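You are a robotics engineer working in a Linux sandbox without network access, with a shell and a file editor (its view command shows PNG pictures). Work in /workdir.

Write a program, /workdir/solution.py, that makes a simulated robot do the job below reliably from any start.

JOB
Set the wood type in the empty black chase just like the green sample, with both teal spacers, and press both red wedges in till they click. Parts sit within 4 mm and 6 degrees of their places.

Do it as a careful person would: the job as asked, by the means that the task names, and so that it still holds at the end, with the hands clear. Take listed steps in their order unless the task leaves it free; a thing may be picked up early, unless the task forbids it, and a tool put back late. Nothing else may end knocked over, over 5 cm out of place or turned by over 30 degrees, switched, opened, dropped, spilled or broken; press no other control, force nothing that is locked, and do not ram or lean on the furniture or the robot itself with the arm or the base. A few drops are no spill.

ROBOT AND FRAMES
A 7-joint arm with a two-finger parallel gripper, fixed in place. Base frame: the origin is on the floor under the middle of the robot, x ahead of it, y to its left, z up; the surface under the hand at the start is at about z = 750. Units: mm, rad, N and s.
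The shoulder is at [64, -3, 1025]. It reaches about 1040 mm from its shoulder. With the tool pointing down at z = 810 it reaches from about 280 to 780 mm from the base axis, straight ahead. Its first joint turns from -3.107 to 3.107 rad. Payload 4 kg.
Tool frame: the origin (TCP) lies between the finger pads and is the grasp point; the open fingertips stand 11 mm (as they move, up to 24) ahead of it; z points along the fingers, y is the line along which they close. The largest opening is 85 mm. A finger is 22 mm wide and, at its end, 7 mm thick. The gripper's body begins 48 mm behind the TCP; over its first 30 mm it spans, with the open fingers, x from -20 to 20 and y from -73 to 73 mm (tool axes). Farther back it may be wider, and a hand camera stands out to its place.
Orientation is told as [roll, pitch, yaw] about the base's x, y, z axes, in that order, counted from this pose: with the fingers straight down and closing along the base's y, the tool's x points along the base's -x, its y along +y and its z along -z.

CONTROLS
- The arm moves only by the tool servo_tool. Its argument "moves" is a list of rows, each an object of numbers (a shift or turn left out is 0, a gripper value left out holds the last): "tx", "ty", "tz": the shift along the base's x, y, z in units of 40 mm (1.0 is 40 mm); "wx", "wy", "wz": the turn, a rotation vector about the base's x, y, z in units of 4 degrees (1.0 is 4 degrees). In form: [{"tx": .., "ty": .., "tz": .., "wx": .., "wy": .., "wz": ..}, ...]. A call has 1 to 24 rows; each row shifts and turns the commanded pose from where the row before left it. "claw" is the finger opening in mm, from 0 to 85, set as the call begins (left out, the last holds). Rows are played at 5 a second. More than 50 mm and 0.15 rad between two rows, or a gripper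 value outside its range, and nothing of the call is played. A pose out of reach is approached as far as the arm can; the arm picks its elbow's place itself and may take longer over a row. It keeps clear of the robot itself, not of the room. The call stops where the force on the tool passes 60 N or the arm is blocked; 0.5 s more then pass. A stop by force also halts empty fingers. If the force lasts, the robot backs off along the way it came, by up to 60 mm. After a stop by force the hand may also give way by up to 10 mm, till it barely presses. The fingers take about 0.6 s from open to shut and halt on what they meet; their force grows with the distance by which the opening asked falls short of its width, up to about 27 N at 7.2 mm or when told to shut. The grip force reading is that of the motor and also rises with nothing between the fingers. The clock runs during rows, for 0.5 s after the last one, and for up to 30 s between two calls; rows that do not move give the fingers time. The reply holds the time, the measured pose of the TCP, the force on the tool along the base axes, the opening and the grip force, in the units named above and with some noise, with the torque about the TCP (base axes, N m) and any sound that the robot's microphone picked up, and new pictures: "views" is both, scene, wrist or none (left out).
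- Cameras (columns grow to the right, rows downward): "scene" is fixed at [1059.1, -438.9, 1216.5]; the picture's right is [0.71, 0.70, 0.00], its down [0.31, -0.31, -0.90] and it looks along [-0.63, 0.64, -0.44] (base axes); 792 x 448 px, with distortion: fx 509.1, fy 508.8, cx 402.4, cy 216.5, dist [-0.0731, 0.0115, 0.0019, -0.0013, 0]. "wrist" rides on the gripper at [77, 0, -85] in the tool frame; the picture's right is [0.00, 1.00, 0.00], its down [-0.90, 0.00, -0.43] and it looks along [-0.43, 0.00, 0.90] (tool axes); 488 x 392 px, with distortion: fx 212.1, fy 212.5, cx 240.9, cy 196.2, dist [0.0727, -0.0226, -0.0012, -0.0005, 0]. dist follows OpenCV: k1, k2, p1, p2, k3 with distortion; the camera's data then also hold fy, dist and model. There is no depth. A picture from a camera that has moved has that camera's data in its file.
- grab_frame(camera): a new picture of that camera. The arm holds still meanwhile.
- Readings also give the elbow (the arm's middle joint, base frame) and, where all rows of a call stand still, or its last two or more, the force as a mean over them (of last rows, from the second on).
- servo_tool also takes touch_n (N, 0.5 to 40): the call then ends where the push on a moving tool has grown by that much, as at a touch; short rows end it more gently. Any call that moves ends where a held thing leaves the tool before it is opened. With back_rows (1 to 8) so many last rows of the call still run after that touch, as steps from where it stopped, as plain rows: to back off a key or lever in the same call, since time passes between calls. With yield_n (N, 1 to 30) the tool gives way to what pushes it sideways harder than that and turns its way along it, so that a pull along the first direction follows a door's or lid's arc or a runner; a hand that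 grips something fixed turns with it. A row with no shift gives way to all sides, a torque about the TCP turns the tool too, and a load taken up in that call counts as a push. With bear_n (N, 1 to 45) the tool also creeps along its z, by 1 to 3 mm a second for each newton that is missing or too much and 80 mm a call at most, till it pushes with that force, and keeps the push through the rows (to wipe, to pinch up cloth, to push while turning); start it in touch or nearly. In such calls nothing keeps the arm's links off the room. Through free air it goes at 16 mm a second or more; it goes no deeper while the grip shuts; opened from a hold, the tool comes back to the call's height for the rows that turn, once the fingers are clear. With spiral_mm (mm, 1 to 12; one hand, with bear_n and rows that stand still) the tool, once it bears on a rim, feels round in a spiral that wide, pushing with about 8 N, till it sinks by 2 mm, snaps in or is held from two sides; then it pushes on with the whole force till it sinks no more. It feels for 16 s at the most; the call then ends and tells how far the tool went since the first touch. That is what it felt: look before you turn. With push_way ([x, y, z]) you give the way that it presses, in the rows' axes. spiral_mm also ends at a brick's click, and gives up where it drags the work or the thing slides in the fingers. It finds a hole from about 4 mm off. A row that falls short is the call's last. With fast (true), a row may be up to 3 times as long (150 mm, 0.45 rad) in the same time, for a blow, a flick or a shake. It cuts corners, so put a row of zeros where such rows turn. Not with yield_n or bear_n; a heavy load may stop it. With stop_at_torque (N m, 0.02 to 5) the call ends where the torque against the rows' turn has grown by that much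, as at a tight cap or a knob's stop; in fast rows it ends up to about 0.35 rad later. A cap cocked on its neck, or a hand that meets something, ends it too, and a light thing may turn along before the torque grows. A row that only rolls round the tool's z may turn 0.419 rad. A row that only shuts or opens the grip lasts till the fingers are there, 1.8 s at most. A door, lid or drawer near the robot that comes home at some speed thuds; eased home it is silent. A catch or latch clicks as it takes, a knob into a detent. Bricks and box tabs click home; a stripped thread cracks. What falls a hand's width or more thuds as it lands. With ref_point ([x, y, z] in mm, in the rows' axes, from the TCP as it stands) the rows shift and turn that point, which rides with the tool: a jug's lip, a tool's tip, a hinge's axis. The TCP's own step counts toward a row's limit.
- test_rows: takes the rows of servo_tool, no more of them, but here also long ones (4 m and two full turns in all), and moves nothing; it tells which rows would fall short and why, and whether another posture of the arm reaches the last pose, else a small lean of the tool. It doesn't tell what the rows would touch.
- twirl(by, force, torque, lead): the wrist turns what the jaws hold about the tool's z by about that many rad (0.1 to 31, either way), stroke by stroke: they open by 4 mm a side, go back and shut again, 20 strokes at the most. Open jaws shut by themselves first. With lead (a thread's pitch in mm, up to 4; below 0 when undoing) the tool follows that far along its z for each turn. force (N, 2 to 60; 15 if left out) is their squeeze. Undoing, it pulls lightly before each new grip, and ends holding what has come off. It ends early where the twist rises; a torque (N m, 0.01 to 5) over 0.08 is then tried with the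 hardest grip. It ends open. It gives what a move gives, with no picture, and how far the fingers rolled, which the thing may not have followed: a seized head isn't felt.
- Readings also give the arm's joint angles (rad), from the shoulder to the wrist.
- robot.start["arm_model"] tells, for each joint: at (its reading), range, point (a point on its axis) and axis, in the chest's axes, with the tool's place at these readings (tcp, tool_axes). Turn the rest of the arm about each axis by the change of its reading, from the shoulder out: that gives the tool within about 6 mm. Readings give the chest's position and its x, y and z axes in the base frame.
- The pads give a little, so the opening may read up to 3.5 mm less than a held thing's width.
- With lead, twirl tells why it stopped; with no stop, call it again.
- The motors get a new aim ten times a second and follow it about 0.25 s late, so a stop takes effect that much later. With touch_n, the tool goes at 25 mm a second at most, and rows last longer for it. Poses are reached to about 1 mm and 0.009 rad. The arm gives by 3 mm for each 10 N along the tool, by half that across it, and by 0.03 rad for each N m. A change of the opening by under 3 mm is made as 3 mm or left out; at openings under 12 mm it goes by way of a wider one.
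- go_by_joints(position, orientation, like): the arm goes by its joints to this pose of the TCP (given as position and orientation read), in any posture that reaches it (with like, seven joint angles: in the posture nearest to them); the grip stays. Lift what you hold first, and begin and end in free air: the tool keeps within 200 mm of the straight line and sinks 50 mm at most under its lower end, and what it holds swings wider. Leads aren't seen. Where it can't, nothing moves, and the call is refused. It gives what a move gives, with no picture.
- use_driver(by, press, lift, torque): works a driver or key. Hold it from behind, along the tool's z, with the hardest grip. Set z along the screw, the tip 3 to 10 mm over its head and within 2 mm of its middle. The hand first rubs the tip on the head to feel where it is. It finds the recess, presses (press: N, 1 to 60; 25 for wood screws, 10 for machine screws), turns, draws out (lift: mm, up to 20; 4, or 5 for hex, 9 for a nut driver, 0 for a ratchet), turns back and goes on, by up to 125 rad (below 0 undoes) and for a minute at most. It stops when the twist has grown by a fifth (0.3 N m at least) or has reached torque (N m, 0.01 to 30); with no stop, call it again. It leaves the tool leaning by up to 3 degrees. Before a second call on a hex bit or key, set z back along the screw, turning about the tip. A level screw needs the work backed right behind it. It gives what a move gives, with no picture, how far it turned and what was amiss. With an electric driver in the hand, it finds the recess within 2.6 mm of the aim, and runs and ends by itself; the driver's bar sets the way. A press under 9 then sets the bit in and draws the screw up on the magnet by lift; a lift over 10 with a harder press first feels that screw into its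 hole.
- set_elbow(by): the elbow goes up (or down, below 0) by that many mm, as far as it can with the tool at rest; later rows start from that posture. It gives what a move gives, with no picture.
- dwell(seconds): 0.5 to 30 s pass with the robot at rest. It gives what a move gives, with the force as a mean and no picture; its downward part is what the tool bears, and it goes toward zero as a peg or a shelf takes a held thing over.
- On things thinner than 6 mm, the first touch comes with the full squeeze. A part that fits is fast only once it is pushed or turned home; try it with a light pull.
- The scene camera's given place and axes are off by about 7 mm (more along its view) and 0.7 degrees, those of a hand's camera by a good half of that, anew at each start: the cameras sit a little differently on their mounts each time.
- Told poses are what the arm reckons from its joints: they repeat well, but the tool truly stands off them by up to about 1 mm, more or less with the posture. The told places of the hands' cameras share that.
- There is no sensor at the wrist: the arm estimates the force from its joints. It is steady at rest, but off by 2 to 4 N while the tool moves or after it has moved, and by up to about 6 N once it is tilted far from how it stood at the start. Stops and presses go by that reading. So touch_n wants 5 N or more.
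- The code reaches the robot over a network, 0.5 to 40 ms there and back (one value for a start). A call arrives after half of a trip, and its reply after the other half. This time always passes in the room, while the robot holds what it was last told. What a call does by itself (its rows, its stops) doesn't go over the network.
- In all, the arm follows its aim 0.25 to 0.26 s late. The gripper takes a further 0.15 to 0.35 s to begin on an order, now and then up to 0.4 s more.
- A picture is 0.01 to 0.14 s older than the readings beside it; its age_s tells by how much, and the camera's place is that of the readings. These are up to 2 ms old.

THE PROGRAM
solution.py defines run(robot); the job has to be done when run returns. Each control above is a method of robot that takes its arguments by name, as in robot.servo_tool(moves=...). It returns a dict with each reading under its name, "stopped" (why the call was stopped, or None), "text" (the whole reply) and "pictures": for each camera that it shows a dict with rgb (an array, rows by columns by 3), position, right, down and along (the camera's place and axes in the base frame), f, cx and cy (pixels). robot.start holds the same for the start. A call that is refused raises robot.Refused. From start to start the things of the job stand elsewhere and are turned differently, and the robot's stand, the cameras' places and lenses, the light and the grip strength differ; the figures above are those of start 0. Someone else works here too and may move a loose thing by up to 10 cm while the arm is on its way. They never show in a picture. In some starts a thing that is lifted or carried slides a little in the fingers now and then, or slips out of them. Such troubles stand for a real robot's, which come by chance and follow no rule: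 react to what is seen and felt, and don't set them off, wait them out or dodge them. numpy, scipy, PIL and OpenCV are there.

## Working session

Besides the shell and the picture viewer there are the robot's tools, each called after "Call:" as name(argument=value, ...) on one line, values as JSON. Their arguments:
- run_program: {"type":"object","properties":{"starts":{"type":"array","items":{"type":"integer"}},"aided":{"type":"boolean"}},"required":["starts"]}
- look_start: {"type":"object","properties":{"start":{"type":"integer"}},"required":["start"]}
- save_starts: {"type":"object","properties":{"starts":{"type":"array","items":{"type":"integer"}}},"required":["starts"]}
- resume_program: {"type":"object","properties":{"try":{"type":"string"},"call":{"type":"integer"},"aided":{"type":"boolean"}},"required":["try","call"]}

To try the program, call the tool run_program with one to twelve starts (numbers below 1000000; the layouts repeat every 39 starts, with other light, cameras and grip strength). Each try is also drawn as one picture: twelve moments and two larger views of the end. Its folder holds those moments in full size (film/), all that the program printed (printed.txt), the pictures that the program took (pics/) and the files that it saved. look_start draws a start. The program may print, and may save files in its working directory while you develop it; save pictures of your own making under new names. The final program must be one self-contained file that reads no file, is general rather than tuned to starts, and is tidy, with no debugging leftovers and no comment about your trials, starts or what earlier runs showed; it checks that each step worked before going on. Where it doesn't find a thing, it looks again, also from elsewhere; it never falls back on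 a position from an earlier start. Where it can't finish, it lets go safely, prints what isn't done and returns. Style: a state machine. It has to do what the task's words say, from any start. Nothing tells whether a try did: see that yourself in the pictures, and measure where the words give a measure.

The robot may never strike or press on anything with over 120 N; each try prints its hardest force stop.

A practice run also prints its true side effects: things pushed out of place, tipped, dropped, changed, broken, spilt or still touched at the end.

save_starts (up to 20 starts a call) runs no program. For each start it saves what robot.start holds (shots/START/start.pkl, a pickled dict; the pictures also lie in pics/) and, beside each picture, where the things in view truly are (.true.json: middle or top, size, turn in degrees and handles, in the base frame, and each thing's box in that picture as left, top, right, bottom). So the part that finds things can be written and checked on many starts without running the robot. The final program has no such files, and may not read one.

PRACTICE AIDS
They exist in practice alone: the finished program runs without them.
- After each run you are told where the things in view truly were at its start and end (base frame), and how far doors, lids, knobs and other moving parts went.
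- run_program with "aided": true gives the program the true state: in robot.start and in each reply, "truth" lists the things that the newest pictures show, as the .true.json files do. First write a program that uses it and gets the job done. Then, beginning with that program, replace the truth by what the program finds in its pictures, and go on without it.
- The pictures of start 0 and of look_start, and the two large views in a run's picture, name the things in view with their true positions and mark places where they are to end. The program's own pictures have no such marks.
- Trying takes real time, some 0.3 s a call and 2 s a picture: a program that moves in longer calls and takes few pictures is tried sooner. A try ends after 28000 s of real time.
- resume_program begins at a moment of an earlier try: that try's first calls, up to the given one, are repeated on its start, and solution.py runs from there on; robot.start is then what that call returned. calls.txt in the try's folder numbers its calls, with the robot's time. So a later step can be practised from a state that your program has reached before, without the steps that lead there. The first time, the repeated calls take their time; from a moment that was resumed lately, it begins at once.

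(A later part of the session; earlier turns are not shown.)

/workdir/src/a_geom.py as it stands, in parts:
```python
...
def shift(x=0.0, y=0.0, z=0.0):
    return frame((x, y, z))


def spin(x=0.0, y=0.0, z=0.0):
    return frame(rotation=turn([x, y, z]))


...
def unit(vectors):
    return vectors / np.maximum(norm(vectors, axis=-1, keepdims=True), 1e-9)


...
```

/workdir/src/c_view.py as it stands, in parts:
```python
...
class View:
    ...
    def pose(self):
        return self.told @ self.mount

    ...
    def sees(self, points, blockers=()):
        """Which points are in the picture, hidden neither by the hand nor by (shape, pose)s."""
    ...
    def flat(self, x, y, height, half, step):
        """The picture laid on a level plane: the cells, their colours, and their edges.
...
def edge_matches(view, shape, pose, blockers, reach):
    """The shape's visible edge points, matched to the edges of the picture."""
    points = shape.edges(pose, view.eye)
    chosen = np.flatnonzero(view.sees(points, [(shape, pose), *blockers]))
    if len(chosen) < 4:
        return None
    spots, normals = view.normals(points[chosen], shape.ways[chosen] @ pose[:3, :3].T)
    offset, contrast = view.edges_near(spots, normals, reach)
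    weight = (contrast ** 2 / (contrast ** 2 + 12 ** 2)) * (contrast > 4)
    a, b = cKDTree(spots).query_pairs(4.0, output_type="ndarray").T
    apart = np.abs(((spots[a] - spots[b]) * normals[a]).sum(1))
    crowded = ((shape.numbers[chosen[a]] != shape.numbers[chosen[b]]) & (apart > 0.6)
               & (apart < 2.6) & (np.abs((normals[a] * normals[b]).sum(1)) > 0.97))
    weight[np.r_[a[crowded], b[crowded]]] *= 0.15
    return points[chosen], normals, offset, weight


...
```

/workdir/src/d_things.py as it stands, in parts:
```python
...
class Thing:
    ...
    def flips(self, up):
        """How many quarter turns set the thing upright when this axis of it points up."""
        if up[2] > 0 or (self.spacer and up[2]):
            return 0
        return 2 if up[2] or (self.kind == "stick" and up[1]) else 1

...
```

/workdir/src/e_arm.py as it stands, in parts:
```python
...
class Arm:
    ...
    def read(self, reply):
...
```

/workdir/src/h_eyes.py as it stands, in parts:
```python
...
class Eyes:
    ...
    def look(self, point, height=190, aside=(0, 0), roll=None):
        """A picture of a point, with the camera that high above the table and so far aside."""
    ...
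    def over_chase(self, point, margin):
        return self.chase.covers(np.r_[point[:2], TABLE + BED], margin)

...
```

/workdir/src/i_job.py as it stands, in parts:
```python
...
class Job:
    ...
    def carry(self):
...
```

```bash
cd /workdir && cat src/f_find.py src/g_plan.py
```

```text
# ---------------------------------------------------------------- finding things

def paint(colours, name):
    """Which of the colours are of the named paint."""
    hue, depth, _ = np.moveaxis(cv2.cvtColor(colours.clip(0, 255) / 255, cv2.COLOR_RGB2HSV), -1, 0)
    middle, width, least, most = PAINTS[name]
    return (np.abs((hue - middle + 180) % 360 - 180) <= width) & (depth >= least) & (depth <= most)


def likeness(view, shape, pose, blockers=()):
    """From 0 to 1, how well the picture's colours match the upper faces of a shape at this pose."""
    shares, tones = [], {}
    for name, normal, points in shape.swatches:
        if pose[2, :3] @ normal > 0.6:
            points = carry(pose, points)
            points = points[view.sees(points, [(shape, pose), *blockers])]
            if len(points) >= 6:
                colours = view.colours(points)
                tones.setdefault(name, colours[0, :, 0])
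                shares.append(paint(colours, name).mean())
    for dark, light in (("ink", "wood"), ("iron", "steel")):
        if dark in tones and light in tones:
            shares.append((1.15 * tones[dark][:, None] < tones[light]).mean() ** 2)
    return min(shares, default=0.0)


def silhouette(view, shape, pose, blockers=()):
    """Up to 1, how well a shape of one vivid paint fills its outline in the picture and no more."""
    if shape.paint not in ("red", "teal"):
        return 1.0
    eye = carry(inv(pose), view.eye)
    rays = shape.points - eye
    aside = unit(np.cross(shape.ways, rays)) * 3.0 * norm(rays, axis=1)[:, None] / view.focal[0]
    probes = np.vstack([shape.points + aside, shape.points - aside])
    enter, leave = shape.solids[0].crossing(probes, probes - eye, 0)
    seen = view.sees(carry(pose, probes), blockers)
    inside, outside = seen & (enter < leave), seen & (enter >= leave)
    if min(inside.sum(), outside.sum()) < 5:
        return 0.5
    painted = paint(view.colours(carry(pose, probes)), shape.paint)[0]
    return painted[inside].mean() - painted[outside].mean()


def support(view, shape, pose, blockers):
    """The share of the shape's visible edges that the picture shows."""
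    return fit(shape, pose, [view], [0.7, 0.7, 0.7, 0.002, 0.002, 0.002], blockers, (1.5, 1.2)).support


def scan(view, shape, points, ways, centre, half, count):
    """Yield (score, place, yaw) where a pattern of edges shows best, level with the centre."""
    angles = np.arctan2(ways[:, 1], ways[:, 0])
    radius = norm(points[:, :2], axis=1).max()
    step = 2.0 if shape.radius < 50 else 3.5
    cells, colours, field = view.flat(*centre.round(1), half, step)
    gate = norm(field, axis=2) > 0.1
    if shape.paint in ("red", "teal", "green"):
        gate &= cv2.blur(paint(colours, shape.paint) * 1.0, (5, 5)) > 0.15
    field = (field[..., 0] + 1j * field[..., 1]) * gate
    if np.abs(field).sum() < 15:
        return
    size = [fft.next_fast_len(len(field) + int(radius / step))] * 2
    spectrum = fft.fft2(field.astype(np.complex64), size)
    yaws = np.linspace(0, 2 * np.pi, int(np.pi * radius / step) + 1, endpoint=False)
    scores = np.zeros(yaws.shape + field.shape, np.float32)
    for yaw, score in zip(yaws, scores):
        kernel = np.zeros(size, np.complex64)
        places = np.rint(carry(spin(z=yaw), points)[:, :2] / step).astype(int)
        np.add.at(kernel, tuple(-places.T), -np.exp(-2j * (angles + yaw)) / len(points))
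        score[:] = fft.ifft2(spectrum * fft.fft2(kernel)).real[:len(field), :len(field)]
    best = scores.max(0)
    for _ in range(count):
        i, j = np.unravel_index(best.argmax(), best.shape)
        if best[i, j] > 0.1:
            yield best[i, j], cells[i, j], yaws[scores[:, i, j].argmax()]
        best[norm(cells - cells[i, j], axis=2) < 0.8 * radius] = 0


def sightings(view, kind, up, doubt):
    """Yield (worth, kind, pose) for what looks like such a thing on the table, that axis up."""
    shape = SHAPES[kind]
    rest = resting(shape, up)
    points, ways = carry(rest, shape.points), shape.ways @ rest[:3, :3].T
    height = points[:, 2].max()
    top = (points[:, 2] > height - 2.5) & (np.abs(ways[:, 2]) < 0.3)
    centre, half = np.r_[view.eye[:2], TABLE + height], min(290, round(1.2 * (view.eye[2] - TABLE)))
    for score, place, yaw in scan(view, shape, points[top], ways[top], centre, half, 14):
        rivals = []
        for start in (shift(*place[:2], TABLE) @ spin(z=yaw + more) @ rest for more in (0, np.pi)):
            if score > 0.2 and likeness(view, shape, start) > 0.3:
                found = fit(shape, start, [view], doubt, reaches=(3, 2, 1.2))
                rivals.append((found.support * likeness(view, shape, found.pose), found.pose))
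        if rivals:
            quality, pose = max(rivals, key=lambda rival: rival[0])
            yield np.sqrt(score) * quality, kind, pose


def guesses(view, shape, faces, centre, half):
    """Yield stacks of poses, each along one line of sight, for a thing that may lie anyhow."""
    leans = [size * turn(way * UP)[:, 0] for size, count in ((0, 1), (0.3, 6), (0.6, 12))
             for way in np.arange(count) * 2 * np.pi / count]
    eye = (view.eye[2] - centre[2]) * UP
    for up, lean in product(faces, leans):
        rest = spin(*lean) @ frame(rotation=resting(shape, up)[:3, :3]) @ frame(-shape.middle)
        points = carry(rest, shape.points)
        if np.ptp(points[:, 2]) > np.abs(up) @ shape.size + 35:
            continue
        seen = ~shape.solids[0].hides(shape.points, carry(inv(rest), eye), -0.05)
        points, ahead = (eye + (spots - eye) / (1 - spots[:, 2:] / eye[2])
                         for spots in (points, carry(rest, shape.points + shape.ways)))
        seen &= norm(ahead - points, axis=1) > 0.4
        for _, place, yaw in scan(view, shape, points[seen], (ahead - points)[seen], centre, half, 3):
            sight = unit(view.eye - place)
            pose = frame(place, turn(turn_onto(UP, sight))) @ spin(z=yaw) @ rest
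            lifts = TABLE - shape.outline(pose)[:, 2].min() + np.arange(-3, 36, 2.5)
            yield twist(np.outer(lifts, np.r_[sight / sight[2], 0, 0, 0])) @ pose


def agreement(views, shape, poses, blockers=()):
    """For each of a stack of like poses, the share of the shape's edges that the views show."""
    pose = poses[len(poses) // 2]
    total = np.zeros(len(poses))
    for view in views:
        seen = np.flatnonzero(view.sees(carry(pose, shape.points), [(shape, pose), *blockers]))
        chosen = seen[::len(seen) // 100 + 1]
        total += edge_score(view, shape, poses, chosen) * np.sqrt(len(seen)) / max(len(chosen), 30)
    return total / len(views) / np.sqrt(len(shape.points))


def search(shape, pose, views, doubt, blockers=(), axes=None, tries=3000):
    """Like fit, for a pose that may be off by all of its doubt."""
    axes = frame(carry(pose, shape.middle)) if axes is None else axes
    seen = [np.flatnonzero(view.sees(carry(pose, shape.points), [(shape, pose), *blockers]))
            for view in views]
    seen = [chosen[::len(chosen) // 100 + 1] for chosen in seen]
    dice = np.random.default_rng(0)
    steps = np.vstack([np.zeros(6), dice.uniform(-1, 1, (tries, 6)) * doubt])
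    for scale in (0.2, 0.08, 0.0):
        poses = axes @ twist(steps) @ inv(axes) @ pose
        scores = np.concatenate([
            sum(edge_score(view, shape, some, chosen) for view, chosen in zip(views, seen))
            for some in np.array_split(poses, len(poses) // 2000 + 1)])
        best = np.argsort(-scores)[:12]
        steps = np.vstack([steps[best], np.repeat(steps[best], 60, axis=0)
                           + dice.normal(size=(720, 6)) * doubt * scale])
    fits = [fit(shape, start, views, doubt, blockers, anchor=pose, axes=axes)
            for start in (pose, poses[best[0]], poses[best[5]])]
    return max(fits, key=lambda found: found.support)


def calibrate(shape, pose, views, mount):
    """Correct the camera's mount from views of a thing on the table, and return its pose."""
    matches = []
    for view in views:
        found = search(shape, pose, [view], [12, 12, 9, 0.015, 0.015, 0.06], tries=8000)
        if found.support > 0.5:
            points, normals, offset, weight = edge_matches(view, shape, found.pose, (), 1.2)
            matches.append((view, carry(inv(found.pose), points), normals, np.sqrt(weight),
                            view.project(points) + normals * offset[:, None]))
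    if len(matches) < max(4, len(views) - 2):
        return None

    def misses(x):
        mount[:] = twist(x[:6])
        moved = pose @ shift(*x[6:8]) @ spin(z=x[8])
        return np.concatenate([
            ((view.project(carry(moved, points)) - spots) * normals).sum(1) * weight
            for view, points, normals, weight, spots in matches])

    x = least_squares(misses, np.zeros(9), x_scale="jac").x
    x = least_squares(misses, x, x_scale="jac", loss="cauchy", f_scale=0.7).x
    if np.median(np.abs(misses(x))) > 1.0:
        mount[:] = np.eye(4)
        return None
    return pose @ shift(*x[6:8]) @ spin(z=x[8])
# ---------------------------------------------------------------- planning

HOVER = 36.0                # a held part's foot stays this high above the table on its way
GRIP_DEPTHS = {"stick": 5.5, "wedge": 8.0, "block": 8.5}
DROPS = {"stick": 10.6, "wedge": 9.0}       # how far a part may slide down to the bed by itself
PLAY = 2.5                  # how far a part may lie off its planned place in the jaws

# hold: the tool's pose in the part's frame; pick: the same before the jaws square the part up.
Grasp = namedtuple("Grasp", "cost hold pick width")
Plan = namedtuple("Plan", "cost grasp opening target final")


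def grip_frames(shape, up):
    """Yield the jaws' axis, their width and a tool frame at the middle of the part's foot."""
    foot = shape.middle - up * shape.size / 2
    for axis in np.flatnonzero((up == 0) & (shape.size < 60)):
        for closing in (np.eye(3)[axis], -np.eye(3)[axis]):
            axes = np.array([np.cross(up, closing), closing, -up]).T
            yield axis, shape.size[axis], frame(foot, axes)


def plain_grasps(part, sways):
    """Yield grasps from above, leaning about the jaws' axis and, by the sways, across it."""
    up = up_axis(part.pose)
    height = np.abs(up) @ part.shape.size
    depth = min(GRIP_DEPTHS.get(part.kind, 11.5), height - 3)
    for axis, width, foot in grip_frames(part.shape, up):
        length = np.abs(foot[:3, 0]) @ part.shape.size
        best, offsets = (8, (8, 0, -8, 30, -30, 70, -70)) if length > 100 else (0, span(7.5, 1.5))
        back = shift(z=-fingertip(width))
        for share, lean, offset in product((1, 0.68), span(0.45, 0.09), offsets):
            tips = foot @ shift(offset, 0, share * depth - height - 11 * abs(np.sin(lean)))
            tips = tips @ spin(y=lean)
            cost = (3 * abs(lean) + 6 * (1 - share)
                    + 0.5 * abs(offset - best - 8 * np.sin(lean)) / length ** 0.7)
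            for sway in sways:
                yield axis, Grasp(cost + 8 * abs(sway), tips @ back, tips @ spin(x=sway) @ back, width)


def flip_grasps(part):
    """Yield grasps that lean half way to another face, with the axis that is up after the flip."""
    up = up_axis(part.pose)
    for _, width, foot in grip_frames(part.shape, up):
        length, height = np.abs(foot[:3, [0, 2]].T) @ part.shape.size
        for side, lean in product((1, -1), (0.87, 0.785, 0.7)):
            next_up = side * foot[:3, 0]
            if part.flips(next_up) < part.flips(up):
                along = np.clip(length / 2 - 16, 2 + 11 * np.cos(lean) - length / 2, 8)
                high = np.clip(height - 14, 2 + 11 * np.sin(lean), height / 2 + 8)
                hold = (foot @ shift(side * along, 0, -high) @ spin(y=-side * lean)
                        @ shift(z=-fingertip(width)))
                yield next_up, Grasp(0.0, hold, hold, width)


class Planner:
    """Chooses grasps and resting places that the arm can reach and the hand has room for."""

    def __init__(self, arm, things):
        self.arm, self.things = arm, things
        self.corners = np.zeros((0, 2))     # of the area that the job's things have covered
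        self.fence = None                   # that area's sides
        self.spots = None                   # bare places within it

    def extend(self, part):
        self.corners = np.vstack([self.corners, part.shape.outline(part.pose)[:, :2]])
        hull = ConvexHull(self.corners)
        self.corners, self.fence = self.corners[hull.vertices], hull.equations

    def outside(self, points):
        """How far the points lie outside the job's area, where other things may stand tall."""
        return (points[..., :2] @ self.fence[:, :2].T + self.fence[:, 2]).max(-1)

    def others(self, part):
        return [thing for thing in self.things if thing is not part and thing.pose is not None]

    def transit(self):
        """The empty hand's height on its way."""
        return max([TABLE + 105] + [thing.top + 45 for thing in self.others(None)])

    def clearance(self, part, target):
        """The height at which a held part's foot passes over all that lies near its way."""
        way = cKDTree(np.linspace(part.middle, carry(target, part.shape.middle), 50)[:, :2])
        tops = [thing.top + 7 for thing in self.others(part)
                if way.query(carry(thing.pose, thing.shape.points)[:, :2])[0].min()
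                < part.shape.radius + 20]
        return max([TABLE + HOVER] + tops) + 8 * (part.kind == "stick")

    def headroom(self, tool, gaps, part, margin):
        """How far the hand could sink before it nears the table or a thing other than the part."""
        points, heights = map(np.concatenate, zip(*(hand_points(round(gap)) for gap in gaps)))
        points = carry(tool, points)
        heights = np.maximum(heights, (self.outside(points) - 25).clip(0, 85))
        room = (points[:, 2] - TABLE - heights).min()
        for thing in self.others(part):
            near = points[points[:, 2] < thing.top + 25]
            near = near[norm(near[:, :2] - thing.middle[:2], axis=1) < thing.shape.radius + 5]
            if len(near):
                local = carry(inv(thing.pose), near)
                for solid in thing.shape.bulk:
                    enter, leave = solid.crossing(local, thing.pose[2, :3], margin)
                    room = min(room, -leave[enter < leave].max(initial=-np.inf))
        return room

    def strain(self, tool):
        return max(self.arm.strain(tool), self.arm.strain(shift(z=HOVER) @ tool))

    def opening(self, part, grasp):
        """The widest opening with which the jaws get round the part, if any."""
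        tool, opening = part.pose @ grasp.pick, None
        for spare, margin in ((5, 1.0), (7, 1.5), (11, 2.0), (16, 2.5)):
            if self.headroom(tool, (grasp.width + spare, grasp.width), part, margin) < 0:
                break
            opening = grasp.width + spare
        return opening

    def drop(self, part, grasp, target, plays=(0,)):
        """How high above the target the part has to be let go for the hand to stay clear."""
        gaps = grasp.width, grasp.width + 7
        return max(0, *(-self.headroom(target @ shift(play) @ grasp.hold, gaps, part, 1.0)
                        for play in plays))

    def best(self, part, options, final, greatest_drop):
        """The cheapest workable plan among (cost, grasp, target)s."""
        best, openings = None, {}
        for cost, grasp, target in sorted(options, key=lambda option: option[0]):
            if best and best.cost < cost + 0.01:
                break
            if id(grasp) not in openings:
                strain = self.strain(part.pose @ grasp.pick)
                openings[id(grasp)] = strain, strain <= 1 and self.opening(part, grasp)
            first, opening = openings[id(grasp)]
            if not opening or (second := self.strain(target @ grasp.hold)) > 1:
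                continue
            drop = self.drop(part, grasp, target, (-PLAY, PLAY) if final else (0,))
            cost += (0.5 * (first + second) + 0.03 * (grasp.width + 16 - opening)
                     + 0.15 * max(0, drop - greatest_drop + 2))
            if drop <= greatest_drop and (not best or cost < best.cost):
                best = Plan(cost, grasp, opening, target, final)
        return best

    def direct(self, part, goal):
        """A plan that takes an upright part straight to its goal."""
        across = 0 if part.kind == "wedge" else 1
        options = [(grasp.cost, grasp, target) for axis, grasp in plain_grasps(part, [0])
                   for target in part.alike(goal) if axis == across and grasp.cost < 3]
        return self.best(part, options, True, DROPS.get(part.kind, 3.5))

    def places(self, part, up):
        """Yield (cost, pose) for free places where the part may lie with that axis up."""
        rest = resting(part.shape, up)
        taken = cKDTree(np.vstack([carry(thing.pose, thing.shape.points)[:, :2]
                                   for thing in self.others(part)]))
        room = np.minimum(taken.query(self.spots)[0], 20 - self.outside(self.spots))
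        radius = norm(self.spots - self.arm.shoulder[:2], axis=1)
        cost = (np.abs(radius - 580) / 150 + norm(self.spots - part.middle[:2], axis=1) / 600
                - np.minimum(room, 110) / 30)
        for _ in range(4):
            spot, least = self.spots[cost.argmin()], cost.min()
            cost[norm(self.spots - spot, axis=1) < 50] = np.inf
            for yaw in np.arange(24) * np.pi / 12:
                pose = shift(*spot, TABLE) @ spin(z=yaw) @ rest
                outline = carry(pose, part.shape.points)[:, :2]
                if taken.query(outline)[0].min() > 18 and self.outside(outline).max() < 5:
                    yield least, pose

    def strike(self, point):
        """Give up the spots round a point."""
        self.spots = self.spots[norm(self.spots - point[:2], axis=1) > 45]

    def flip(self, part):
        """A plan that turns a part onto another face."""
        return self.best(part, [(cost, grasp, target) for up, grasp in flip_grasps(part)
                                for cost, target in self.places(part, up)], False, 0.5)

    def put_down(self, part, grasp):
        """A plan that takes the part, as it lies in the jaws, to a free place on the table."""
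        plans = [Plan(cost + self.strain(target @ grasp.hold) + self.drop(part, grasp, target),
                      grasp, None, target, False)
                 for cost, target in self.places(part, up_axis(part.pose))]
        return min(plans, key=lambda plan: plan.cost, default=None)

    def restage(self, part, goal):
        """A plan that moves a part to a place from which the next step can be taken."""
        places, start = list(self.places(part, up_axis(part.pose))), part.pose
        grasps = sorted((grasp for _, grasp in plain_grasps(part, span(0.36, 0.12))),
                        key=lambda grasp: grasp.cost)
        grasps = list(islice((grasp for grasp in grasps if self.strain(start @ grasp.pick) <= 1
                              and self.opening(part, grasp)), 60))
        plan = None
        for _ in range(12):
            plan = self.best(part, [(cost + grasp.cost, grasp, target) for grasp in grasps
                                    for cost, target in places], False, 0.5) or plan
            if plan is None:
                break
            part.pose = plan.target
            onward = self.next_step(part, goal)
            part.pose = start
            if onward:
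                break
            places = [place for place in places if place[1] is not plan.target]
        return plan

    def way_out(self, part):
        """The level direction that takes a part farthest from what stands about as high as it."""
        high = cKDTree(np.vstack([self.corners] + [
            carry(thing.pose, thing.shape.points)[:, :2]
            for thing in self.others(part) if thing.top > part.top - 12]))
        outline = carry(part.pose, part.shape.points)[:, :2]
        return max((turn(way * UP)[:, 0] for way in span(np.pi, np.pi / 12)),
                   key=lambda way: high.query(outline + 15 * way[:2])[0].clip(0, 30).mean())

    def next_step(self, part, goal):
        return self.flip(part) if part.flips(up_axis(part.pose)) else self.direct(part, goal)
```

```bash
cd /workdir && cat src/h_eyes.py
```

```text
# ---------------------------------------------------------------- looking

# How far a pose may be off: three shifts and three turns.
ON_TABLE = [4, 4, 1.5, 0.03, 0.03, 0.1]
NEARBY = [7, 7, 3, 0.1, 0.1, 0.15]
SLIGHT = [2, 2, 2, 0.04, 0.04, 0.04]
IN_CHASE = [3, 3, 0.5, 0.02, 0.01, 0.07]
FLAT = [3, 3, 0.15, 0.001, 0.001, 0.05]
IN_JAWS = [1, 1, 0.7, 0.01, 0.02, 0.01]

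# Azimuth in degrees and distance from the shoulder of the camera's stops, for two rounds.
SURVEYS = ([(azimuth, 700) for azimuth in range(-10, 81, 18)]
           + [(azimuth, 480) for azimuth in range(86, 0, -28)],
           [(azimuth, 590) for azimuth in range(-30, 111, 20)]
           + [(azimuth, 430) for azimuth in range(100, -13, -28)]
           + [(azimuth, 780) for azimuth in range(-18, 91, 18)])


class Eyes:
    """Takes pictures with the hand camera and keeps the things' poses up to date."""

    def __init__(self, arm, planner, chase):
        self.arm, self.planner, self.chase = arm, planner, chase
        self.things = planner.things
        self.mount = np.eye(4)

    def snap(self):
        view = View(self.arm.picture(), self.arm.gap + 5 * self.arm.holding, self.mount)
        dbg_snap(self, view)  #DBG
        return view

    def visit(self, tool):
        self.arm.travel(tool, self.planner.transit(), claw=85.0)
        self.arm.lift_elbow()
        return self.snap()

    def survey(self, stops):
        views = []
        for azimuth, radius in stops:
            way = turn([0, 0, np.radians(azimuth)])[:, 0]
            eye = np.r_[(self.arm.shoulder + radius * way)[:2], TABLE + 285]
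            tool = self.arm.compose(eye, 0.4 * np.cross(way, UP), 0)
            views.append(self.visit(tool @ frame(-CAMERA[:3, 3])))
        return views

    def look(self, point, height=190, aside=(0, 0), roll=None):
        """A picture of a point, with the camera that high above the table and so far aside."""
        eye = np.r_[point[:2] + aside, TABLE + height]
        now = self.arm.decompose(self.arm.pose)[2]
        rolls = span(2.1, 0.7) if roll is None else [roll]
        options = []
        for outward, across, roll in product(span(0.6, 0.2), span(0.4, 0.2), rolls):
            lean = turn([0, 0, self.arm.azimuth(eye)]) @ [across, -outward, 0]
            tool = self.arm.compose(eye, lean, roll) @ frame(-CAMERA[:3, 3])
            x, y, z = carry(inv(tool @ CAMERA), point)
            off = np.hypot(x, y + 0.25 * z) / max(z, 1)
            options.append((4 * off ** 2 + 0.5 * norm(lean) + 0.15 * abs(roll - now), tool))
        for _, tool in sorted(options, key=lambda option: option[0]):
            if self.arm.strain(tool) < 0.7 and self.planner.headroom(tool, [85], None, 5.0) > 20:
                return self.visit(tool)
        if height > 400:
            raise Trouble("there is no place to look from")
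        return self.look(point - 25 * unit(point - self.arm.shoulder), height + 30, aside)

    def circle(self, thing):
        """Pictures of a thing's place from above and from three sides."""
        point, height = thing.middle, 165 + 1.2 * thing.shape.radius
        ways = self.arm.azimuth(point) + np.radians([-60, 180, 60])
        return [self.look(point, height + 25)] + [
            self.look(point, height, 0.52 * height * turn(way * UP)[:2, 0]) for way in ways]

    def blockers(self, thing, pose):
        middle = carry(pose, thing.shape.middle)
        return [other.body for other in self.planner.others(thing)
                if norm(other.middle - middle) < 25 + other.shape.radius + thing.shape.radius]

    def spot(self, views, wanted, least=0.42, ups=None):
        """Search the pictures for things on the table, and return those that are found."""
        kinds = {(thing.kind, tuple(up)) for thing in wanted for up in ups or [thing.up]}
        seen = [sighting for view in views for kind, up in sorted(kinds)
                for sighting in sightings(view, kind, np.array(up), ON_TABLE)]
        found = []
        for worth, kind, pose in sorted(seen, key=lambda sighting: -sighting[0]):
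            middle = carry(pose, SHAPES[kind].middle)
            there = [thing for thing in self.things
                     if thing.pose is not None and thing.covers(middle, 6)]
            for thing in there or wanted:
                if worth > least and thing.kind == kind and thing in wanted and thing not in found:
                    if there or thing.pose is None or not self.has_twin(thing):
                        dbg('spot', kind, worth, middle, None if thing.pose is None else norm(middle - thing.middle))  #DBG
                        self.put(thing, levelled(thing.shape, pose, TABLE))
                        found.append(thing)
                        break
        return found

    def has_twin(self, thing):
        return sum(other.kind == thing.kind and other.seat is None for other in self.things) > 1

    def put(self, thing, pose):
        """Note a thing's pose; what is set in the chase goes with the chase."""
        if thing.spacer and up_axis(pose)[2] < 0:
            pose = about_middle(thing.shape, pose, np.eye(3)[0])
        thing.pose, thing.up = pose, up_axis(pose)
        if thing.kind != "sample":
            self.planner.extend(thing)
        for other in self.things:
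            if thing is self.chase and other.seat is not None:
                other.pose = pose @ other.seat

    def measure(self, thing, pose, views, doubt, proud=0.0):
        """A fit near the pose expected, flat on the floor unless the pictures speak against it."""
        shape, blockers = thing.shape, self.blockers(thing, pose)
        floor = TABLE + BED * self.over_chase(carry(pose, shape.middle), 0) + proud
        free = search(shape, pose, views, doubt, blockers)
        flat = fit(shape, levelled(shape, free.pose, floor), views, FLAT, blockers, (4, 3, 2, 1.5, 1.2))
        found = flat if flat.support > free.support - 0.07 else free
        worst = min(support(view, shape, found.pose, blockers) for view in views)
        colour = max(likeness(view, shape, found.pose, blockers) for view in views)
        dbg('measure', thing.kind, len(views), 'flat' if found is flat else 'FREE', 'sup', flat.support, free.support, found.count, 'worst', worst, 'col', colour, 'd', dbg_diff(pose, found.pose))  #DBG
        return found if found.support > 0.58 and worst > 0.45 and colour > 0.55 else None

    def over_chase(self, point, margin):
        return self.chase.covers(np.r_[point[:2], TABLE + BED], margin)

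    def confirm(self, thing, views, doubt=NEARBY, pose=None):
        """Whether the pictures show the thing about where it was, or near the pose given."""
        found = self.measure(thing, thing.pose if pose is None else pose, views, doubt)
        if found:
            self.put(thing, found.pose)
        return bool(found)

    def settle_ends(self, part, views):
        """Decide between the part's pose and the turned one that looks much like it."""
        turned = about_middle(part.shape, part.pose, np.eye(3)[0 if part.kind == "wedge" else 2])
        fits = [self.measure(part, pose, views, SLIGHT) for pose in (part.pose, turned)]
        dbg('ends', part.kind, [f and (round(float(f.support), 3), f.count) for f in fits])  #DBG
        if any(fits):
            self.put(part, max(filter(None, fits), key=lambda found: found.support).pose)

    def chase_in(self, views):
        """Whether these pictures show the chase about where it was; its pose is noted."""
        blockers = [thing.body for thing in self.planner.others(self.chase)]
        start = levelled(self.chase.shape, self.chase.pose, TABLE)
        for far, turned, tries in ((2, 0.01, 300), (9, 0.07, 4000)):
            found = search(self.chase.shape, start, views, [far, far, 0.7, 0.003, 0.003, turned],
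                           blockers, tries=tries)
            dbg('chase', found.support, found.count, dbg_diff(self.chase.pose, found.pose))  #DBG
            if found.support > 0.55 and found.count > 40:
                self.put(self.chase, found.pose)
                return True
        return False

    def in_hand(self, part, view):
        """The held part's pose: about as it was gripped, unless the picture shows it has slid."""
        axes = frame(part.middle, view.tool[:3, :3])
        lever = max(1, part.shape.radius / 35)
        doubt = np.array(IN_JAWS) / [1, 1, 1, 1, lever, 1]
        rivals = []
        for sink, along, pitch in product((0, 3, 6, 10), (0, -2.5, 2.5), (0, -0.12, 0.12)):
            slide = shift(z=-sink) @ axes @ twist([along, 0, 0, 0, pitch / lever, 0]) @ inv(axes)
            found = fit(part.shape, slide @ part.pose, [view], doubt, reaches=(3.5, 2, 1.5, 1.2),
                        axes=axes)
            slide = untwist(inv(axes) @ found.pose @ inv(part.pose) @ axes)
            cost = 0.015 * norm(slide[:3]) + 0.8 * lever * abs(slide[4])
            rivals.append((found.support + silhouette(view, part.shape, found.pose) / 2 - cost, found))
        found = max(rivals, key=lambda rival: rival[0])[1]
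        dbg('in_hand', part.kind, found.support, silhouette(view, part.shape, found.pose), found.count, untwist(inv(axes) @ found.pose @ inv(part.pose) @ axes) * [1, 1, 1, 57.3, 57.3, 57.3])  #DBG
        return found.pose if found.support > 0.5 else None

    def hunt(self, part, views):
        """Search round its last place for a part that may lie on any face, tilted or on others."""
        shape, centre = part.shape, np.r_[part.middle[:2], TABLE + 20]
        known = [thing for thing in self.planner.others(part)
                 if norm(thing.middle - centre) < 150 + thing.shape.radius]
        fresh = [view.without([thing.body for thing in known]) for view in views]
        rough, fine = [], []
        for poses in guesses(fresh[0], shape, part.faces, centre, 100 + round(shape.radius)):
            scores = agreement(fresh, shape, poses)
            pose = poses[scores.argmax()]
            if not any(thing.covers(carry(pose, shape.middle), 0) for thing in known
                       if thing is not self.chase):
                rough.append((scores.max() * (0.5 + likeness(views[0], shape, pose)), pose))
        doubt = np.r_[4, 4, 4, np.minimum(0.2, 24 / np.sqrt(shape.size @ shape.size - shape.size ** 2))]
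        for _, pose in sorted(rough, key=lambda guess: -guess[0])[:12]:
            blockers = self.blockers(part, pose)
            found = search(shape, pose, fresh, doubt, blockers, pose @ frame(shape.middle), 2000)
            looks = np.median([likeness(view, shape, found.pose, blockers)
                               * silhouette(view, shape, found.pose, blockers) for view in views])
            worth = agreement(fresh, shape, found.pose[None], blockers)[0] * found.support * looks
            dbg(' hunt', _, 'worth', worth, 'sup', found.support, 'looks', looks, carry(found.pose, shape.middle), up_axis(found.pose), np.degrees(tilt(found.pose)), np.degrees(heading(found.pose)))  #DBG
            fine.append((worth, found.pose))
        worth, pose = max(fine, key=lambda guess: guess[0], default=(0, None))
        return worth > 0.15 and self.confirm(part, views, SLIGHT, pose)

    def read_row(self, sample, views):
        """The kinds of type in the sample from left to right, or None if they cannot be read."""
        places = {}
        for kind in [*GLYPHS, "block"]:
            shape = SHAPES[kind]
            poses = sample.pose @ twist(grid(span(END - 8, 0.7), BACK - DEPTH / 2 + span(2, 1),
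                                             [BED], [0], [0], [0]))
            top = np.flatnonzero(shape.points[:, 2] == shape.points[:, 2].max())[::2]
            scores = sum(edge_score(view, shape, poses, top) for view in views)
            ranked = [poses[index] for index in np.argsort(-scores)[:400:4]]
            pose = next((pose for pose in ranked
                         if max(likeness(view, shape, pose) for view in views) > 0.8), None)
            if pose is None:
                return None
            places[kind] = (inv(sample.pose) @ pose)[0, 3]
        row = sorted(places, key=places.get)
        dbg('row', {k: round(v, 1) for k, v in places.items()})  #DBG
        gaps = [places[b] - places[a] - (SHAPES[a].size[0] + SHAPES[b].size[0]) / 2
                for a, b in zip(row, row[1:])]
        return row if np.abs(gaps).max() < 5 else None

    def bare(self, views, spots):
        """Those of the spots round which the pictures show nothing but the table."""
        votes = np.zeros(len(spots))
        ring = grid(span(24, 4), span(24, 4), [0])
        points = np.insert(spots, 2, TABLE, axis=1)[:, None] + ring
        for view in views:
            pixels = view.project(points)
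            seen = view.look_up(view.clear, pixels).all(1)
            plain = paint(view.look_up(view.image, pixels), "table").mean(1) > 0.97
            votes += seen * np.where(plain, 1, -0.5)
        return spots[votes > 0]
```

```bash
cd /workdir && cat src/i_job.py
```

```text
# ---------------------------------------------------------------- the job

TRIES = 20                  # searches and grasps that one part may take


class Job:
    """The state machine: each state does one step, checks it and returns the next state."""

    def __init__(self, robot):
        self.arm = Arm(robot)
        self.chase, self.sample = Thing("chase"), Thing("sample")
        self.parts = [Thing(kind) for kind in [*GLYPHS, "block", "stick", "wedge", "wedge"]]
        self.planner = Planner(self.arm, [self.chase, self.sample, *self.parts])
        self.eyes = Eyes(self.arm, self.planner, self.chase)
        self.row = None             # the type and the block, from left to right
        self.calibrated = False
        self.views = []
        self.part = self.plan = self.hold = None
        self.clicked = set()
        self.unsure = False         # whether what is in the chase needs another look
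        self.surveys = self.troubles = self.fumbles = 0

    def run(self):
        state = self.survey
        while state:
            dbg('==', state.__name__, self.part and self.part.kind)  #DBG
            try:
                state = state()
            except (Trouble, self.arm.robot.Refused) as trouble:
                print(f"{state.__name__}: {trouble}")
                dbg('TROUBLE', trouble)  #DBG
                self.troubles += 1
                if state == self.finish:
                    break
                state = self.recover if self.troubles < 40 else self.finish
        left = [f"set the {part.kind}" for part in self.loose()]
        left += ["press a wedge home"] * (2 - len(self.clicked))
        print("Not done: " + ", ".join(left) + "." if left else "Done.")

    def loose(self):
        return [part for part in self.parts if part.seat is None]

    # ---- getting to know the table

    def survey(self):
        self.surveys += 1
        if self.surveys > 7:
            return self.finish
        self.views = self.eyes.survey(SURVEYS[(self.surveys - 1) % 2])
        return self.take_stock if self.calibrated else self.calibrate

    def calibrate(self):
        """Find out from the chase how the camera sits on the hand."""
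        self.chase.pose = None
        if not self.eyes.spot(self.views, [self.chase], 0.35):
            return self.survey
        middle = self.chase.middle
        outward = unit((middle - self.arm.shoulder)[:2])
        views = [self.eyes.look(middle, 230, turn([0, 0, way])[:2, :2] @ outward * 70, roll)
                 for way, roll in ((0, -2), (2.5, -1.2), (0, 0), (np.pi, 0), (-2.5, 1.2), (0, 2))]
        pose = calibrate(self.chase.shape, levelled(self.chase.shape, self.chase.pose, TABLE),
                         views, self.eyes.mount)
        if pose is None:
            return self.survey
        dbg('mount', untwist(self.eyes.mount) * [1, 1, 1, 57.3, 57.3, 57.3], untwist(pose) * [1, 1, 1, 57.3, 57.3, 57.3])  #DBG
        self.eyes.put(self.chase, pose)
        self.calibrated = True
        return self.take_stock

    def take_stock(self):
        if self.sample.pose is None:
            self.eyes.spot(self.views, [self.sample], 0.25)
        if self.sample.pose is None:
            return self.survey
        self.eyes.spot(self.views, self.loose())
        if any(part.pose is None for part in self.parts):
            return self.survey
        if not self.row:
            spots = grid(*(np.arange(low, high, 15.0) for low, high in zip(
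                self.planner.corners.min(0), self.planner.corners.max(0))))
            self.planner.spots = self.eyes.bare(self.views, spots[self.planner.outside(spots) < -15])
        return self.choose if self.row else self.read_sample

    def read_sample(self):
        """Read the order of the type from the sample, and give each part its goal."""
        inward = unit((self.arm.shoulder - self.sample.middle)[:2])
        views = [self.eyes.look(self.sample.middle, 250, inward * 30)]
        found = search(self.sample.shape, self.sample.pose, views, [8, 8, 1, 0.005, 0.005, 0.05])
        self.eyes.put(self.sample, found.pose)
        kinds = self.eyes.read_row(self.sample, views)
        if not kinds:
            self.sample.pose = None
            return self.survey
        parts = {part.kind: part for part in self.parts}
        self.row, edge = [parts[kind] for kind in kinds], -END
        for part in self.row:
            part.goal = shift(edge + 0.12 + part.shape.size[0] / 2, BACK - DEPTH / 2, BED)
            edge += 0.12 + part.shape.size[0]
        parts["stick"].goal = shift(0, BACK - DEPTH - 0.2 - SHAPES["stick"].size[1] / 2, BED)
        for wedge, x in zip(self.parts[-2:], POCKETS):
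            wedge.goal = shift(x, FRONT + 0.9 + wedge.shape.size[1] / 2, BED)
        self.parts = self.row + self.parts[-3:]
        if STICK_ONLY: self.parts = [parts['stick']] + [p for p in self.parts if p.kind != 'stick']  #DBG
        return self.choose

    # ---- finding one part

    def choose(self):
        """Take the parts in their order, but first clear the chase of any that lie astray in it."""
        loose = self.loose()
        astray = [part for part in loose if self.eyes.over_chase(part.middle, 8)]
        if self.unsure and not astray:
            return self.review
        if not loose:
            return self.press
        if STICK_ONLY and loose[0].kind != 'stick': return self.finish  #DBG
        self.part = astray[-1] if astray else loose[0]
        return self.locate

    def locate(self):
        part = self.part
        if self.eyes.over_chase(part.middle, 8):
            return self.seek
        self.views = [self.eyes.look(part.middle, part.top - TABLE + 155 + 0.6 * part.shape.radius)]
        if not self.eyes.confirm(part, self.views) or tilt(part.pose) > 0.15:
            return self.seek
        self.eyes.spot(self.views, [other for other in self.loose() if other is not part], 0.55)
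        if part.kind == "wedge":
            self.views += [self.eyes.look(part.middle, 150, part.pose[:2, 0] * side)
                           for side in (-90, 90)]
            if not self.eyes.confirm(part, self.views):
                return self.seek
        return self.plan_step

    def seek(self):
        """The part does not lie as expected: look round that place, then all over the table."""
        part = self.part
        part.tries += 1
        if part.tries > TRIES:
            return self.finish
        centre = part.middle
        self.views = self.eyes.circle(part)
        if not self.eyes.hunt(part, self.views):
            return self.survey
        return self.seek if norm((part.middle - centre)[:2]) > 60 else self.plan_step

    def plan_step(self):
        part = self.part
        part.tries += 1
        if part.tries > TRIES:
            return self.finish
        if part.kind in ("wedge", "S"):
            self.eyes.settle_ends(part, self.views)
        goal, due = self.chase.pose @ part.goal, part is self.loose()[0]
        if due and self.misfit(part, part.pose)[0] < 5 and self.seated([part], self.views):
            return self.choose
        self.plan = due and self.planner.next_step(part, goal) or self.planner.restage(part, goal)
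        if not self.plan:
            return self.nudge
        dbg('plan', self.plan.cost, self.plan.final, self.plan.opening, untwist(self.plan.grasp.pick @ DOWN) * [1, 1, 1, 57.3, 57.3, 57.3], untwist(self.plan.target) * [1, 1, 1, 57.3, 57.3, 57.3])  #DBG
        return self.approach

    # ---- moving it

    def nudge(self):
        """The jaws cannot get round the part: draw it clear with the shut fingertips on its top."""
        part = self.part
        spot = np.r_[part.middle[:2], part.top + fingertip(0)]
        tool = min((self.arm.compose(spot, np.zeros(3), roll) for roll in span(2.1, 0.35)),
                   key=lambda tool: self.planner.strain(tool)
                   - min(self.planner.headroom(tool, [0], part, 1.0), 10) / 10)
        self.arm.travel(shift(z=20) @ tool, self.planner.transit(), claw=0.0)
        if self.arm.feel(shift(z=-10) @ tool):
            self.arm.feel(shift(*16 * self.planner.way_out(part) - UP) @ self.arm.pose, push=15.0)
        dbg('nudge', self.planner.way_out(part), dbg_diff(tool, self.arm.pose), self.arm.force)  #DBG
        self.arm.rise(self.planner.transit())
        self.unsure = True
        return self.seek

    def approach(self):
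        """Bring the open jaws over the part, and see that it is still there."""
        part = self.part
        tool = part.pose @ self.plan.grasp.pick
        self.arm.travel(self.arm.raised(tool, self.clear_of(part, tool)), self.planner.transit(),
                        claw=float(self.plan.opening))
        self.arm.lift_elbow()
        views = self.views + [self.eyes.snap()]
        return self.grip if self.eyes.confirm(part, views, SLIGHT) else self.seek

    def clear_of(self, part, tool):
        """The height of the TCP at which fingers that were at this pose are well above the part."""
        return max(tool[2, 3] + 45, part.top + 45)

    def grip(self):
        part, grasp = self.part, self.plan.grasp
        tool = part.pose @ grasp.pick
        near = shift(*14 * part.pose[:3, :3] @ up_axis(part.pose)) @ tool
        self.arm.move(shift(z=10) @ near)
        touched = self.arm.feel(near, tool) if tilt(part.pose) > 0.15 else self.arm.feel(tool)
        if touched and self.arm.pose[2, 3] > tool[2, 3] + 1.5:
            raise Trouble(f"the fingers met something beside the {part.kind}")
        self.arm.set_gap(0)
        dbg('grip', self.arm.gap, dbg_diff(tool, self.arm.pose), self.arm.force)  #DBG
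        if abs(self.arm.gap - grasp.width + 0.5) > 1.8 + 0.02 * grasp.width:
            raise Trouble(f"the jaws did not get the {part.kind}")
        self.hold, self.fumbles = grasp.hold, 0
        return self.carry

    def held(self):
        self.part.pose = self.arm.pose @ inv(self.hold)
        return self.part.pose

    def over(self, pose, height):
        """The tool's pose with the held part over a pose, and its foot at that height."""
        return shift(z=height - self.part.shape.outline(pose)[:, 2].min()) @ pose @ self.hold

    def target(self):
        """Where the held part is to be set down."""
        if not self.plan.final:
            return self.plan.target
        return min(self.part.alike(self.chase.pose @ self.part.goal),
                   key=lambda pose: norm(pose[:3, :3] - self.plan.target[:3, :3]))

    def carry(self):
        part, start, target = self.part, self.held(), self.target()
        clearance = self.planner.clearance(part, target)
        height = max(self.over(pose, clearance)[2, 3] for pose in (start, target))
        self.arm.rise(height)
        if self.arm.stopped:
            raise Trouble(f"the {part.kind} did not come up ({self.arm.stopped})")
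        dbg_drop(self, self.arm.raised(self.over(target, TABLE + HOVER), height))  #DBG
        self.arm.travel(self.arm.raised(self.over(target, TABLE + HOVER), 0), height, step=25.0)
        return self.inspect

    def inspect(self):
        """See how the part lies in the jaws, and where the chase is under it."""
        part, view = self.part, self.eyes.snap()
        self.held()
        dbg_hold(self)  #DBG
        pose = self.eyes.in_hand(part, view)
        if pose is not None:
            part.pose, self.hold = pose, inv(pose) @ self.arm.pose
        if not self.plan.final:
            return self.set_down
        if pose is None:
            raise Trouble(f"the {part.kind} is not seen in the jaws")
        if not self.eyes.chase_in([view]):
            raise Trouble("the chase is not where it was")
        return self.insert

    def set_down(self):
        part, target = self.part, self.target()
        self.arm.feel(shift(z=-1) @ target @ self.hold, step=3.0)
        dbg('set_down', dbg_diff(target, self.held()), self.arm.stopped, self.arm.force)  #DBG
        if part.shape.outline(self.held())[:, 2].min() > TABLE + 8 and self.fumbles < 3:
            self.planner.strike(part.middle)
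            raise Trouble(f"the {part.kind} did not get down to the table")
        self.release()
        self.eyes.put(part, levelled(part.shape, part.pose, TABLE))
        return self.choose

    def release(self):
        self.held()
        self.hold = None
        self.arm.set_gap(self.arm.gap + 7)
        self.arm.rise(self.clear_of(self.part, self.arm.pose))

    # ---- setting it

    def way_in(self, drop):
        """The part's poses on its way in, as offsets from its goal along the chase's axes.

        Type goes down a little off its neighbour and the back wall, and slides up to both. The
        stick and the wedges have little room lengthwise: their left end dips in first and slides
        up to its wall, which takes the right end off the rim.
        """
        part, rim, hover = self.part, RIM - BED, HOVER - BED
        if part.kind == "stick":
            way = [(6, -3.5, hover - 2), (6, -3.5, rim + 7), (6, -1.8, rim + 7), (6, -1.8, drop),
                   (-3, -1.8, drop), (-3, 0, drop)]
            return [shift(*step) @ spin(y=-0.048) for step in way]
        if part.kind == "wedge":
            way = [(2.5, -3.5, hover - 2), (2.5, -3.5, rim + 5), (2.5, 0, rim + 5), (2.5, 0, rim),
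                   (-0.7, 0, rim)]
            return ([shift(*step) @ spin(y=-0.16) for step in way]
                    + [shift(-0.4, 0, drop), shift(0, 0, drop)])
        before = self.row[self.row.index(part) - 1]
        aside = 2.5 if part is self.row[0] else 2.5 + max(0, before.seat[0, 3] - before.goal[0, 3])
        way = [shift(aside, -2.5, hover)]
        if part is self.row[-1]:
            way += [shift(x, -2.5, rim + 2.5) for x in (aside, 0)]
            aside = 0.7
        return way + [shift(aside, -2.5, drop), shift(0, 0, drop)]

    def insert(self):
        part, target = self.part, self.target()
        drop = self.planner.drop(part, self.plan.grasp._replace(hold=self.hold), target)
        dbg('drop', drop)  #DBG
        if drop > DROPS.get(part.kind, 3.5) + 1.5 or self.arm.strain(target @ self.hold) > 1.2:
            raise Trouble(f"the {part.kind} lies badly in the jaws")
        goal = self.chase.pose @ part.goal
        first, *way = [goal @ step @ inv(goal) @ target @ self.hold
                       for step in self.way_in(max(drop, 1.0))]
        self.arm.move(first)
        for tool in way:
            touched = self.arm.feel(tool, step=3.0)
            dbg('leg', dbg_diff(target, self.held()), dbg_diff(tool, self.arm.pose)[:3], self.arm.stopped, self.arm.force)  #DBG
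            if touched and self.arm.pose[2, 3] > max(tool[2, 3], way[-1][2, 3] + 2) + 1.5:
                raise Trouble(f"the {part.kind} met something on its way in")
        self.release()
        return self.verify

    def misfit(self, part, pose):
        """How far the part's farthest corner is from its place at this pose, and that seat."""
        goal = part.shape.outline(part.goal)
        return min(((norm(part.shape.outline(seat) - goal, axis=1).max(), seat)
                    for seat in part.alike(inv(self.chase.pose) @ pose)), key=lambda pair: pair[0])

    def seated(self, parts, views):
        """Those of the parts that the pictures show in their places; their seats are noted."""
        if not self.eyes.chase_in(views):
            return []
        good = []
        for part in parts:
            proud = part.kind == "wedge" and part not in self.clicked
            goal = self.chase.pose @ part.goal @ shift(z=proud)
            found = self.eyes.measure(part, goal, views, IN_CHASE, proud)
            off, seat = self.misfit(part, found.pose) if found else (np.inf, None)
            dbg('seat', part.kind, off, seat is not None and dbg_diff(part.goal, seat))  #DBG
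            if off < 4.3:
                part.seat, part.pose = seat, self.chase.pose @ seat
                good.append(part)
        return good

    def verify(self):
        part = self.part
        part.pose = self.target()
        self.unsure |= part not in self.row[:-1]
        return self.choose if self.seated([part], [self.eyes.snap()]) else self.seek

    def review(self):
        """Find the chase anew, and see from its sides that all that has been set is in place."""
        aside = 100 * self.chase.pose[:2, 1]
        aside *= -1 if aside @ (self.chase.middle - self.arm.shoulder)[:2] > 0 else 1
        view = self.eyes.look(self.chase.middle, 200, aside)
        if not self.eyes.chase_in([view]):
            if not self.eyes.spot([view, self.eyes.look(self.chase.middle, 320)], [self.chase], 0.3):
                raise Trouble("the chase is not to be seen")
            view = self.eyes.look(self.chase.middle, 200, aside)
            if not self.eyes.chase_in([view]):
                raise Trouble("the chase is not seen well")
        doubtful = [part for part in self.parts if part.seat is not None]
        for way in (0, np.pi, 0.7):
            if doubtful and way:
                view = self.eyes.look(doubtful[0].middle, 190, turn(way * UP)[:2, :2] @ aside)
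            good = self.seated(doubtful, [view]) if doubtful else []
            doubtful = [part for part in doubtful if part not in good]
        if doubtful:
            for part in self.parts[self.parts.index(doubtful[0]):]:
                part.seat = None
        self.unsure = False
        return self.finish if self.clicked and doubtful else self.choose

    # ---- locking up

    def press(self):
        """Press a wedge with the shut fingers till it clicks."""
        wedges = [wedge for wedge in self.parts[-2:]
                  if wedge not in self.clicked and wedge.presses < 3]
        if not wedges:
            return self.finish
        wedge = wedges[0]
        wedge.presses += 1
        top = self.chase.pose @ wedge.goal @ shift(z=wedge.shape.size[2])
        tools = [top @ spin(z=yaw) @ DOWN @ spin(y=lean)
                 @ shift(z=-fingertip(0) - 11 * abs(np.sin(lean)))
                 for lean in span(0.27, 0.09) for yaw in (0, np.pi)]
        tool = min(tools, key=lambda tool: self.planner.strain(tool) + 4 * tilt(tool))
        self.arm.travel(shift(z=22) @ tool, self.planner.transit(), claw=0.0)
        self.arm.feel(shift(z=-1) @ tool)
        dbg('touch', dbg_diff(tool, self.arm.pose), self.arm.stopped, self.arm.force, self.arm.clicked)  #DBG
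        for _ in range(16):
            if self.arm.clicked or self.arm.force[2] > 42:
                break
            self.arm.call([np.r_[-2 * UP, 0, 0, 0]])
            dbg('press', dbg_diff(tool, self.arm.pose), self.arm.stopped, self.arm.force, self.arm.clicked)  #DBG
        if self.arm.clicked:
            self.clicked.add(wedge)
        self.arm.rise(self.planner.transit())
        if wedge not in self.clicked:
            raise Trouble("the wedge did not click")
        return self.review if len(self.clicked) == 2 else self.press

    # ---- when a step fails, and the end

    def recover(self):
        """Try once more with what the hand holds, then put it down; or look for what it lost."""
        part = self.part
        self.unsure = True
        self.arm.set_gap(self.arm.aim)
        if self.hold is not None:
            self.held()
            if self.arm.holding:
                self.fumbles += 1
                if self.fumbles > 1 or not self.plan.final:
                    grasp = self.plan.grasp._replace(hold=self.hold)
                    self.plan = self.planner.put_down(part, grasp) or self.plan
                return self.carry
            self.hold = None
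            self.eyes.put(part, levelled(part.shape, part.pose, TABLE))
        elif self.arm.holding:
            self.arm.set_gap(min(85, self.arm.gap + 7))
        self.arm.rise(self.planner.transit())
        if not self.row:
            return self.survey
        return self.seek if part in self.loose() else self.choose

    def finish(self):
        """Set down what the hand may hold, and draw the hand clear."""
        if self.hold is not None:
            self.arm.feel(self.over(self.held(), TABLE))
            self.release()
        self.arm.rise(self.planner.transit())


def run(robot):
    Job(robot).run()
```

```bash
cd /workdir && python - <<'E'
import re
def sub(f,a,b):
    s=open(f).read(); assert s.count(a)==1,(f,a,s.count(a)); open(f,'w').write(s.replace(a,b))
sub('src/g_plan.py','GRIP_DEPTHS = {"stick": 5.5,','GRIP_DEPTHS = {"stick": 10.0,')
sub('src/g_plan.py','DROPS = {"stick": 10.6,','DROPS = {"stick": 15.2,')
sub('src/i_job.py','''            way = [(6, -3.5, hover - 2), (6, -3.5, rim + 7), (6, -1.8, rim + 7), (6, -1.8, drop),
                   (-3, -1.8, drop), (-3, 0, drop)]
            return [shift(*step) @ spin(y=-0.048) for step in way]
''','''            high = max(drop + 1, rim + 2.5)
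            return ([shift(6, -4.5, hover - 2)] + [shift(6, y, high) for y in (-4.5, 0, -2.2)]
                    + [shift(x, -2.2, high) @ spin(y=-0.095) for x in (6, -3)])
''')
sub('src/i_job.py','''        if self.eyes.over_chase(part.middle, 8):
            return self.seek
        self.views = [self.eyes.look(part.middle, part.top''','''        if self.eyes.over_chase(part.middle, 8) or (part.flips(part.up) and part.kind != "wedge"):
            return self.seek
        self.views = [self.eyes.look(part.middle, part.top''')
sub('src/h_eyes.py','''        found = flat if flat.support > free.support - 0.07 else free
''','''        found = flat if flat.support > free.support - (0.07 if blockers else 0.2) else free
''')
sub('src/c_view.py','''    chosen = np.flatnonzero(view.sees(points, [(shape, pose), *blockers]))
    if len(chosen) < 4:''','''    grazing = unit(view.eye - carry(pose, shape.middle)) @ pose[:3, 2] < 0.35
    chosen = np.flatnonzero(view.sees(points, [(shape, pose), *blockers]) & ~(shape.inked & grazing))
    if len(chosen) < 4:''')
E
grep -n "measure E\|== \|plan " runs/017*87*/debug.txt | sed -n 1,10p; ls runs | tail -20; cat tmp/hunt2.py
```

```text
1:== survey None
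12:== calibrate None
21:== take_stock None
34:== read_sample None
37:== choose None
38:== locate S
43:== plan_step S
47:plan 0.00 True 58.00 [0.0 0.0 34.0 0.0 0.0 180.0] [469.5 313.1 755.0 0.0 -0.0 -38.5]
48:== approach S
51:== grip S
015_start81
015_start82
015_start83
015_start84
015_start85
015_start86
015_start87
015_start88
015_start89
016_start80
016_start82
016_start84
016_start87
017_start80
017_start82
017_start84
017_start87
018_start80
018_start84
018_start87
exec(open('/workdir/tmp/show.py').read().split("if __name__")[0])
def dbg(*a): print(' '.join(_fmt(x) for x in a))
class FakeArm: pass
def load(run,n,kind,k=0):
    d=glob.glob('/workdir/runs/'+run)[0]; S,fs=states(d)
    views=[getview(d,k) for k in range(n,n+4)]
    things=[]
    for kk,P,seat in S[n-1][4]:
        t=Thing(kk); t.pose=P; things.append(t)
    pl=Planner(None,things); eyes=Eyes(None,pl,things[0]); pl.extend(things[0])
    part=[t for t in things if t.kind==kind][k]
    return views,eyes,part
def crops(views,part,s=3,h=150):
    out=[]
    for v in views:
        u=v.project(part.middle).astype(int).clip(0,[487,391]); im=overlay(v,[part.body],s,mask=False)
        im=np.pad(im,((h,h),(h,h),(0,0))); out.append(im[u[1]*s:u[1]*s+2*h,u[0]*s:u[0]*s+2*h])
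    return out
if __name__=='__main__':
    ims=[]
    for a in sys.argv[1:]:
        run,n,kind,*k=a.split(':'); t0=time.time()
        views,eyes,part=load(run,int(n),kind,int(k[0]) if k else 0)
        print(a,part.middle); print(' ->',eyes.hunt(part,views),part.middle,'%.1f s'%(time.time()-t0))
        ims+=crops(views,part,2 if kind=='stick' else 3,240 if kind=='stick' else 150)
    tile(ims,4)
```

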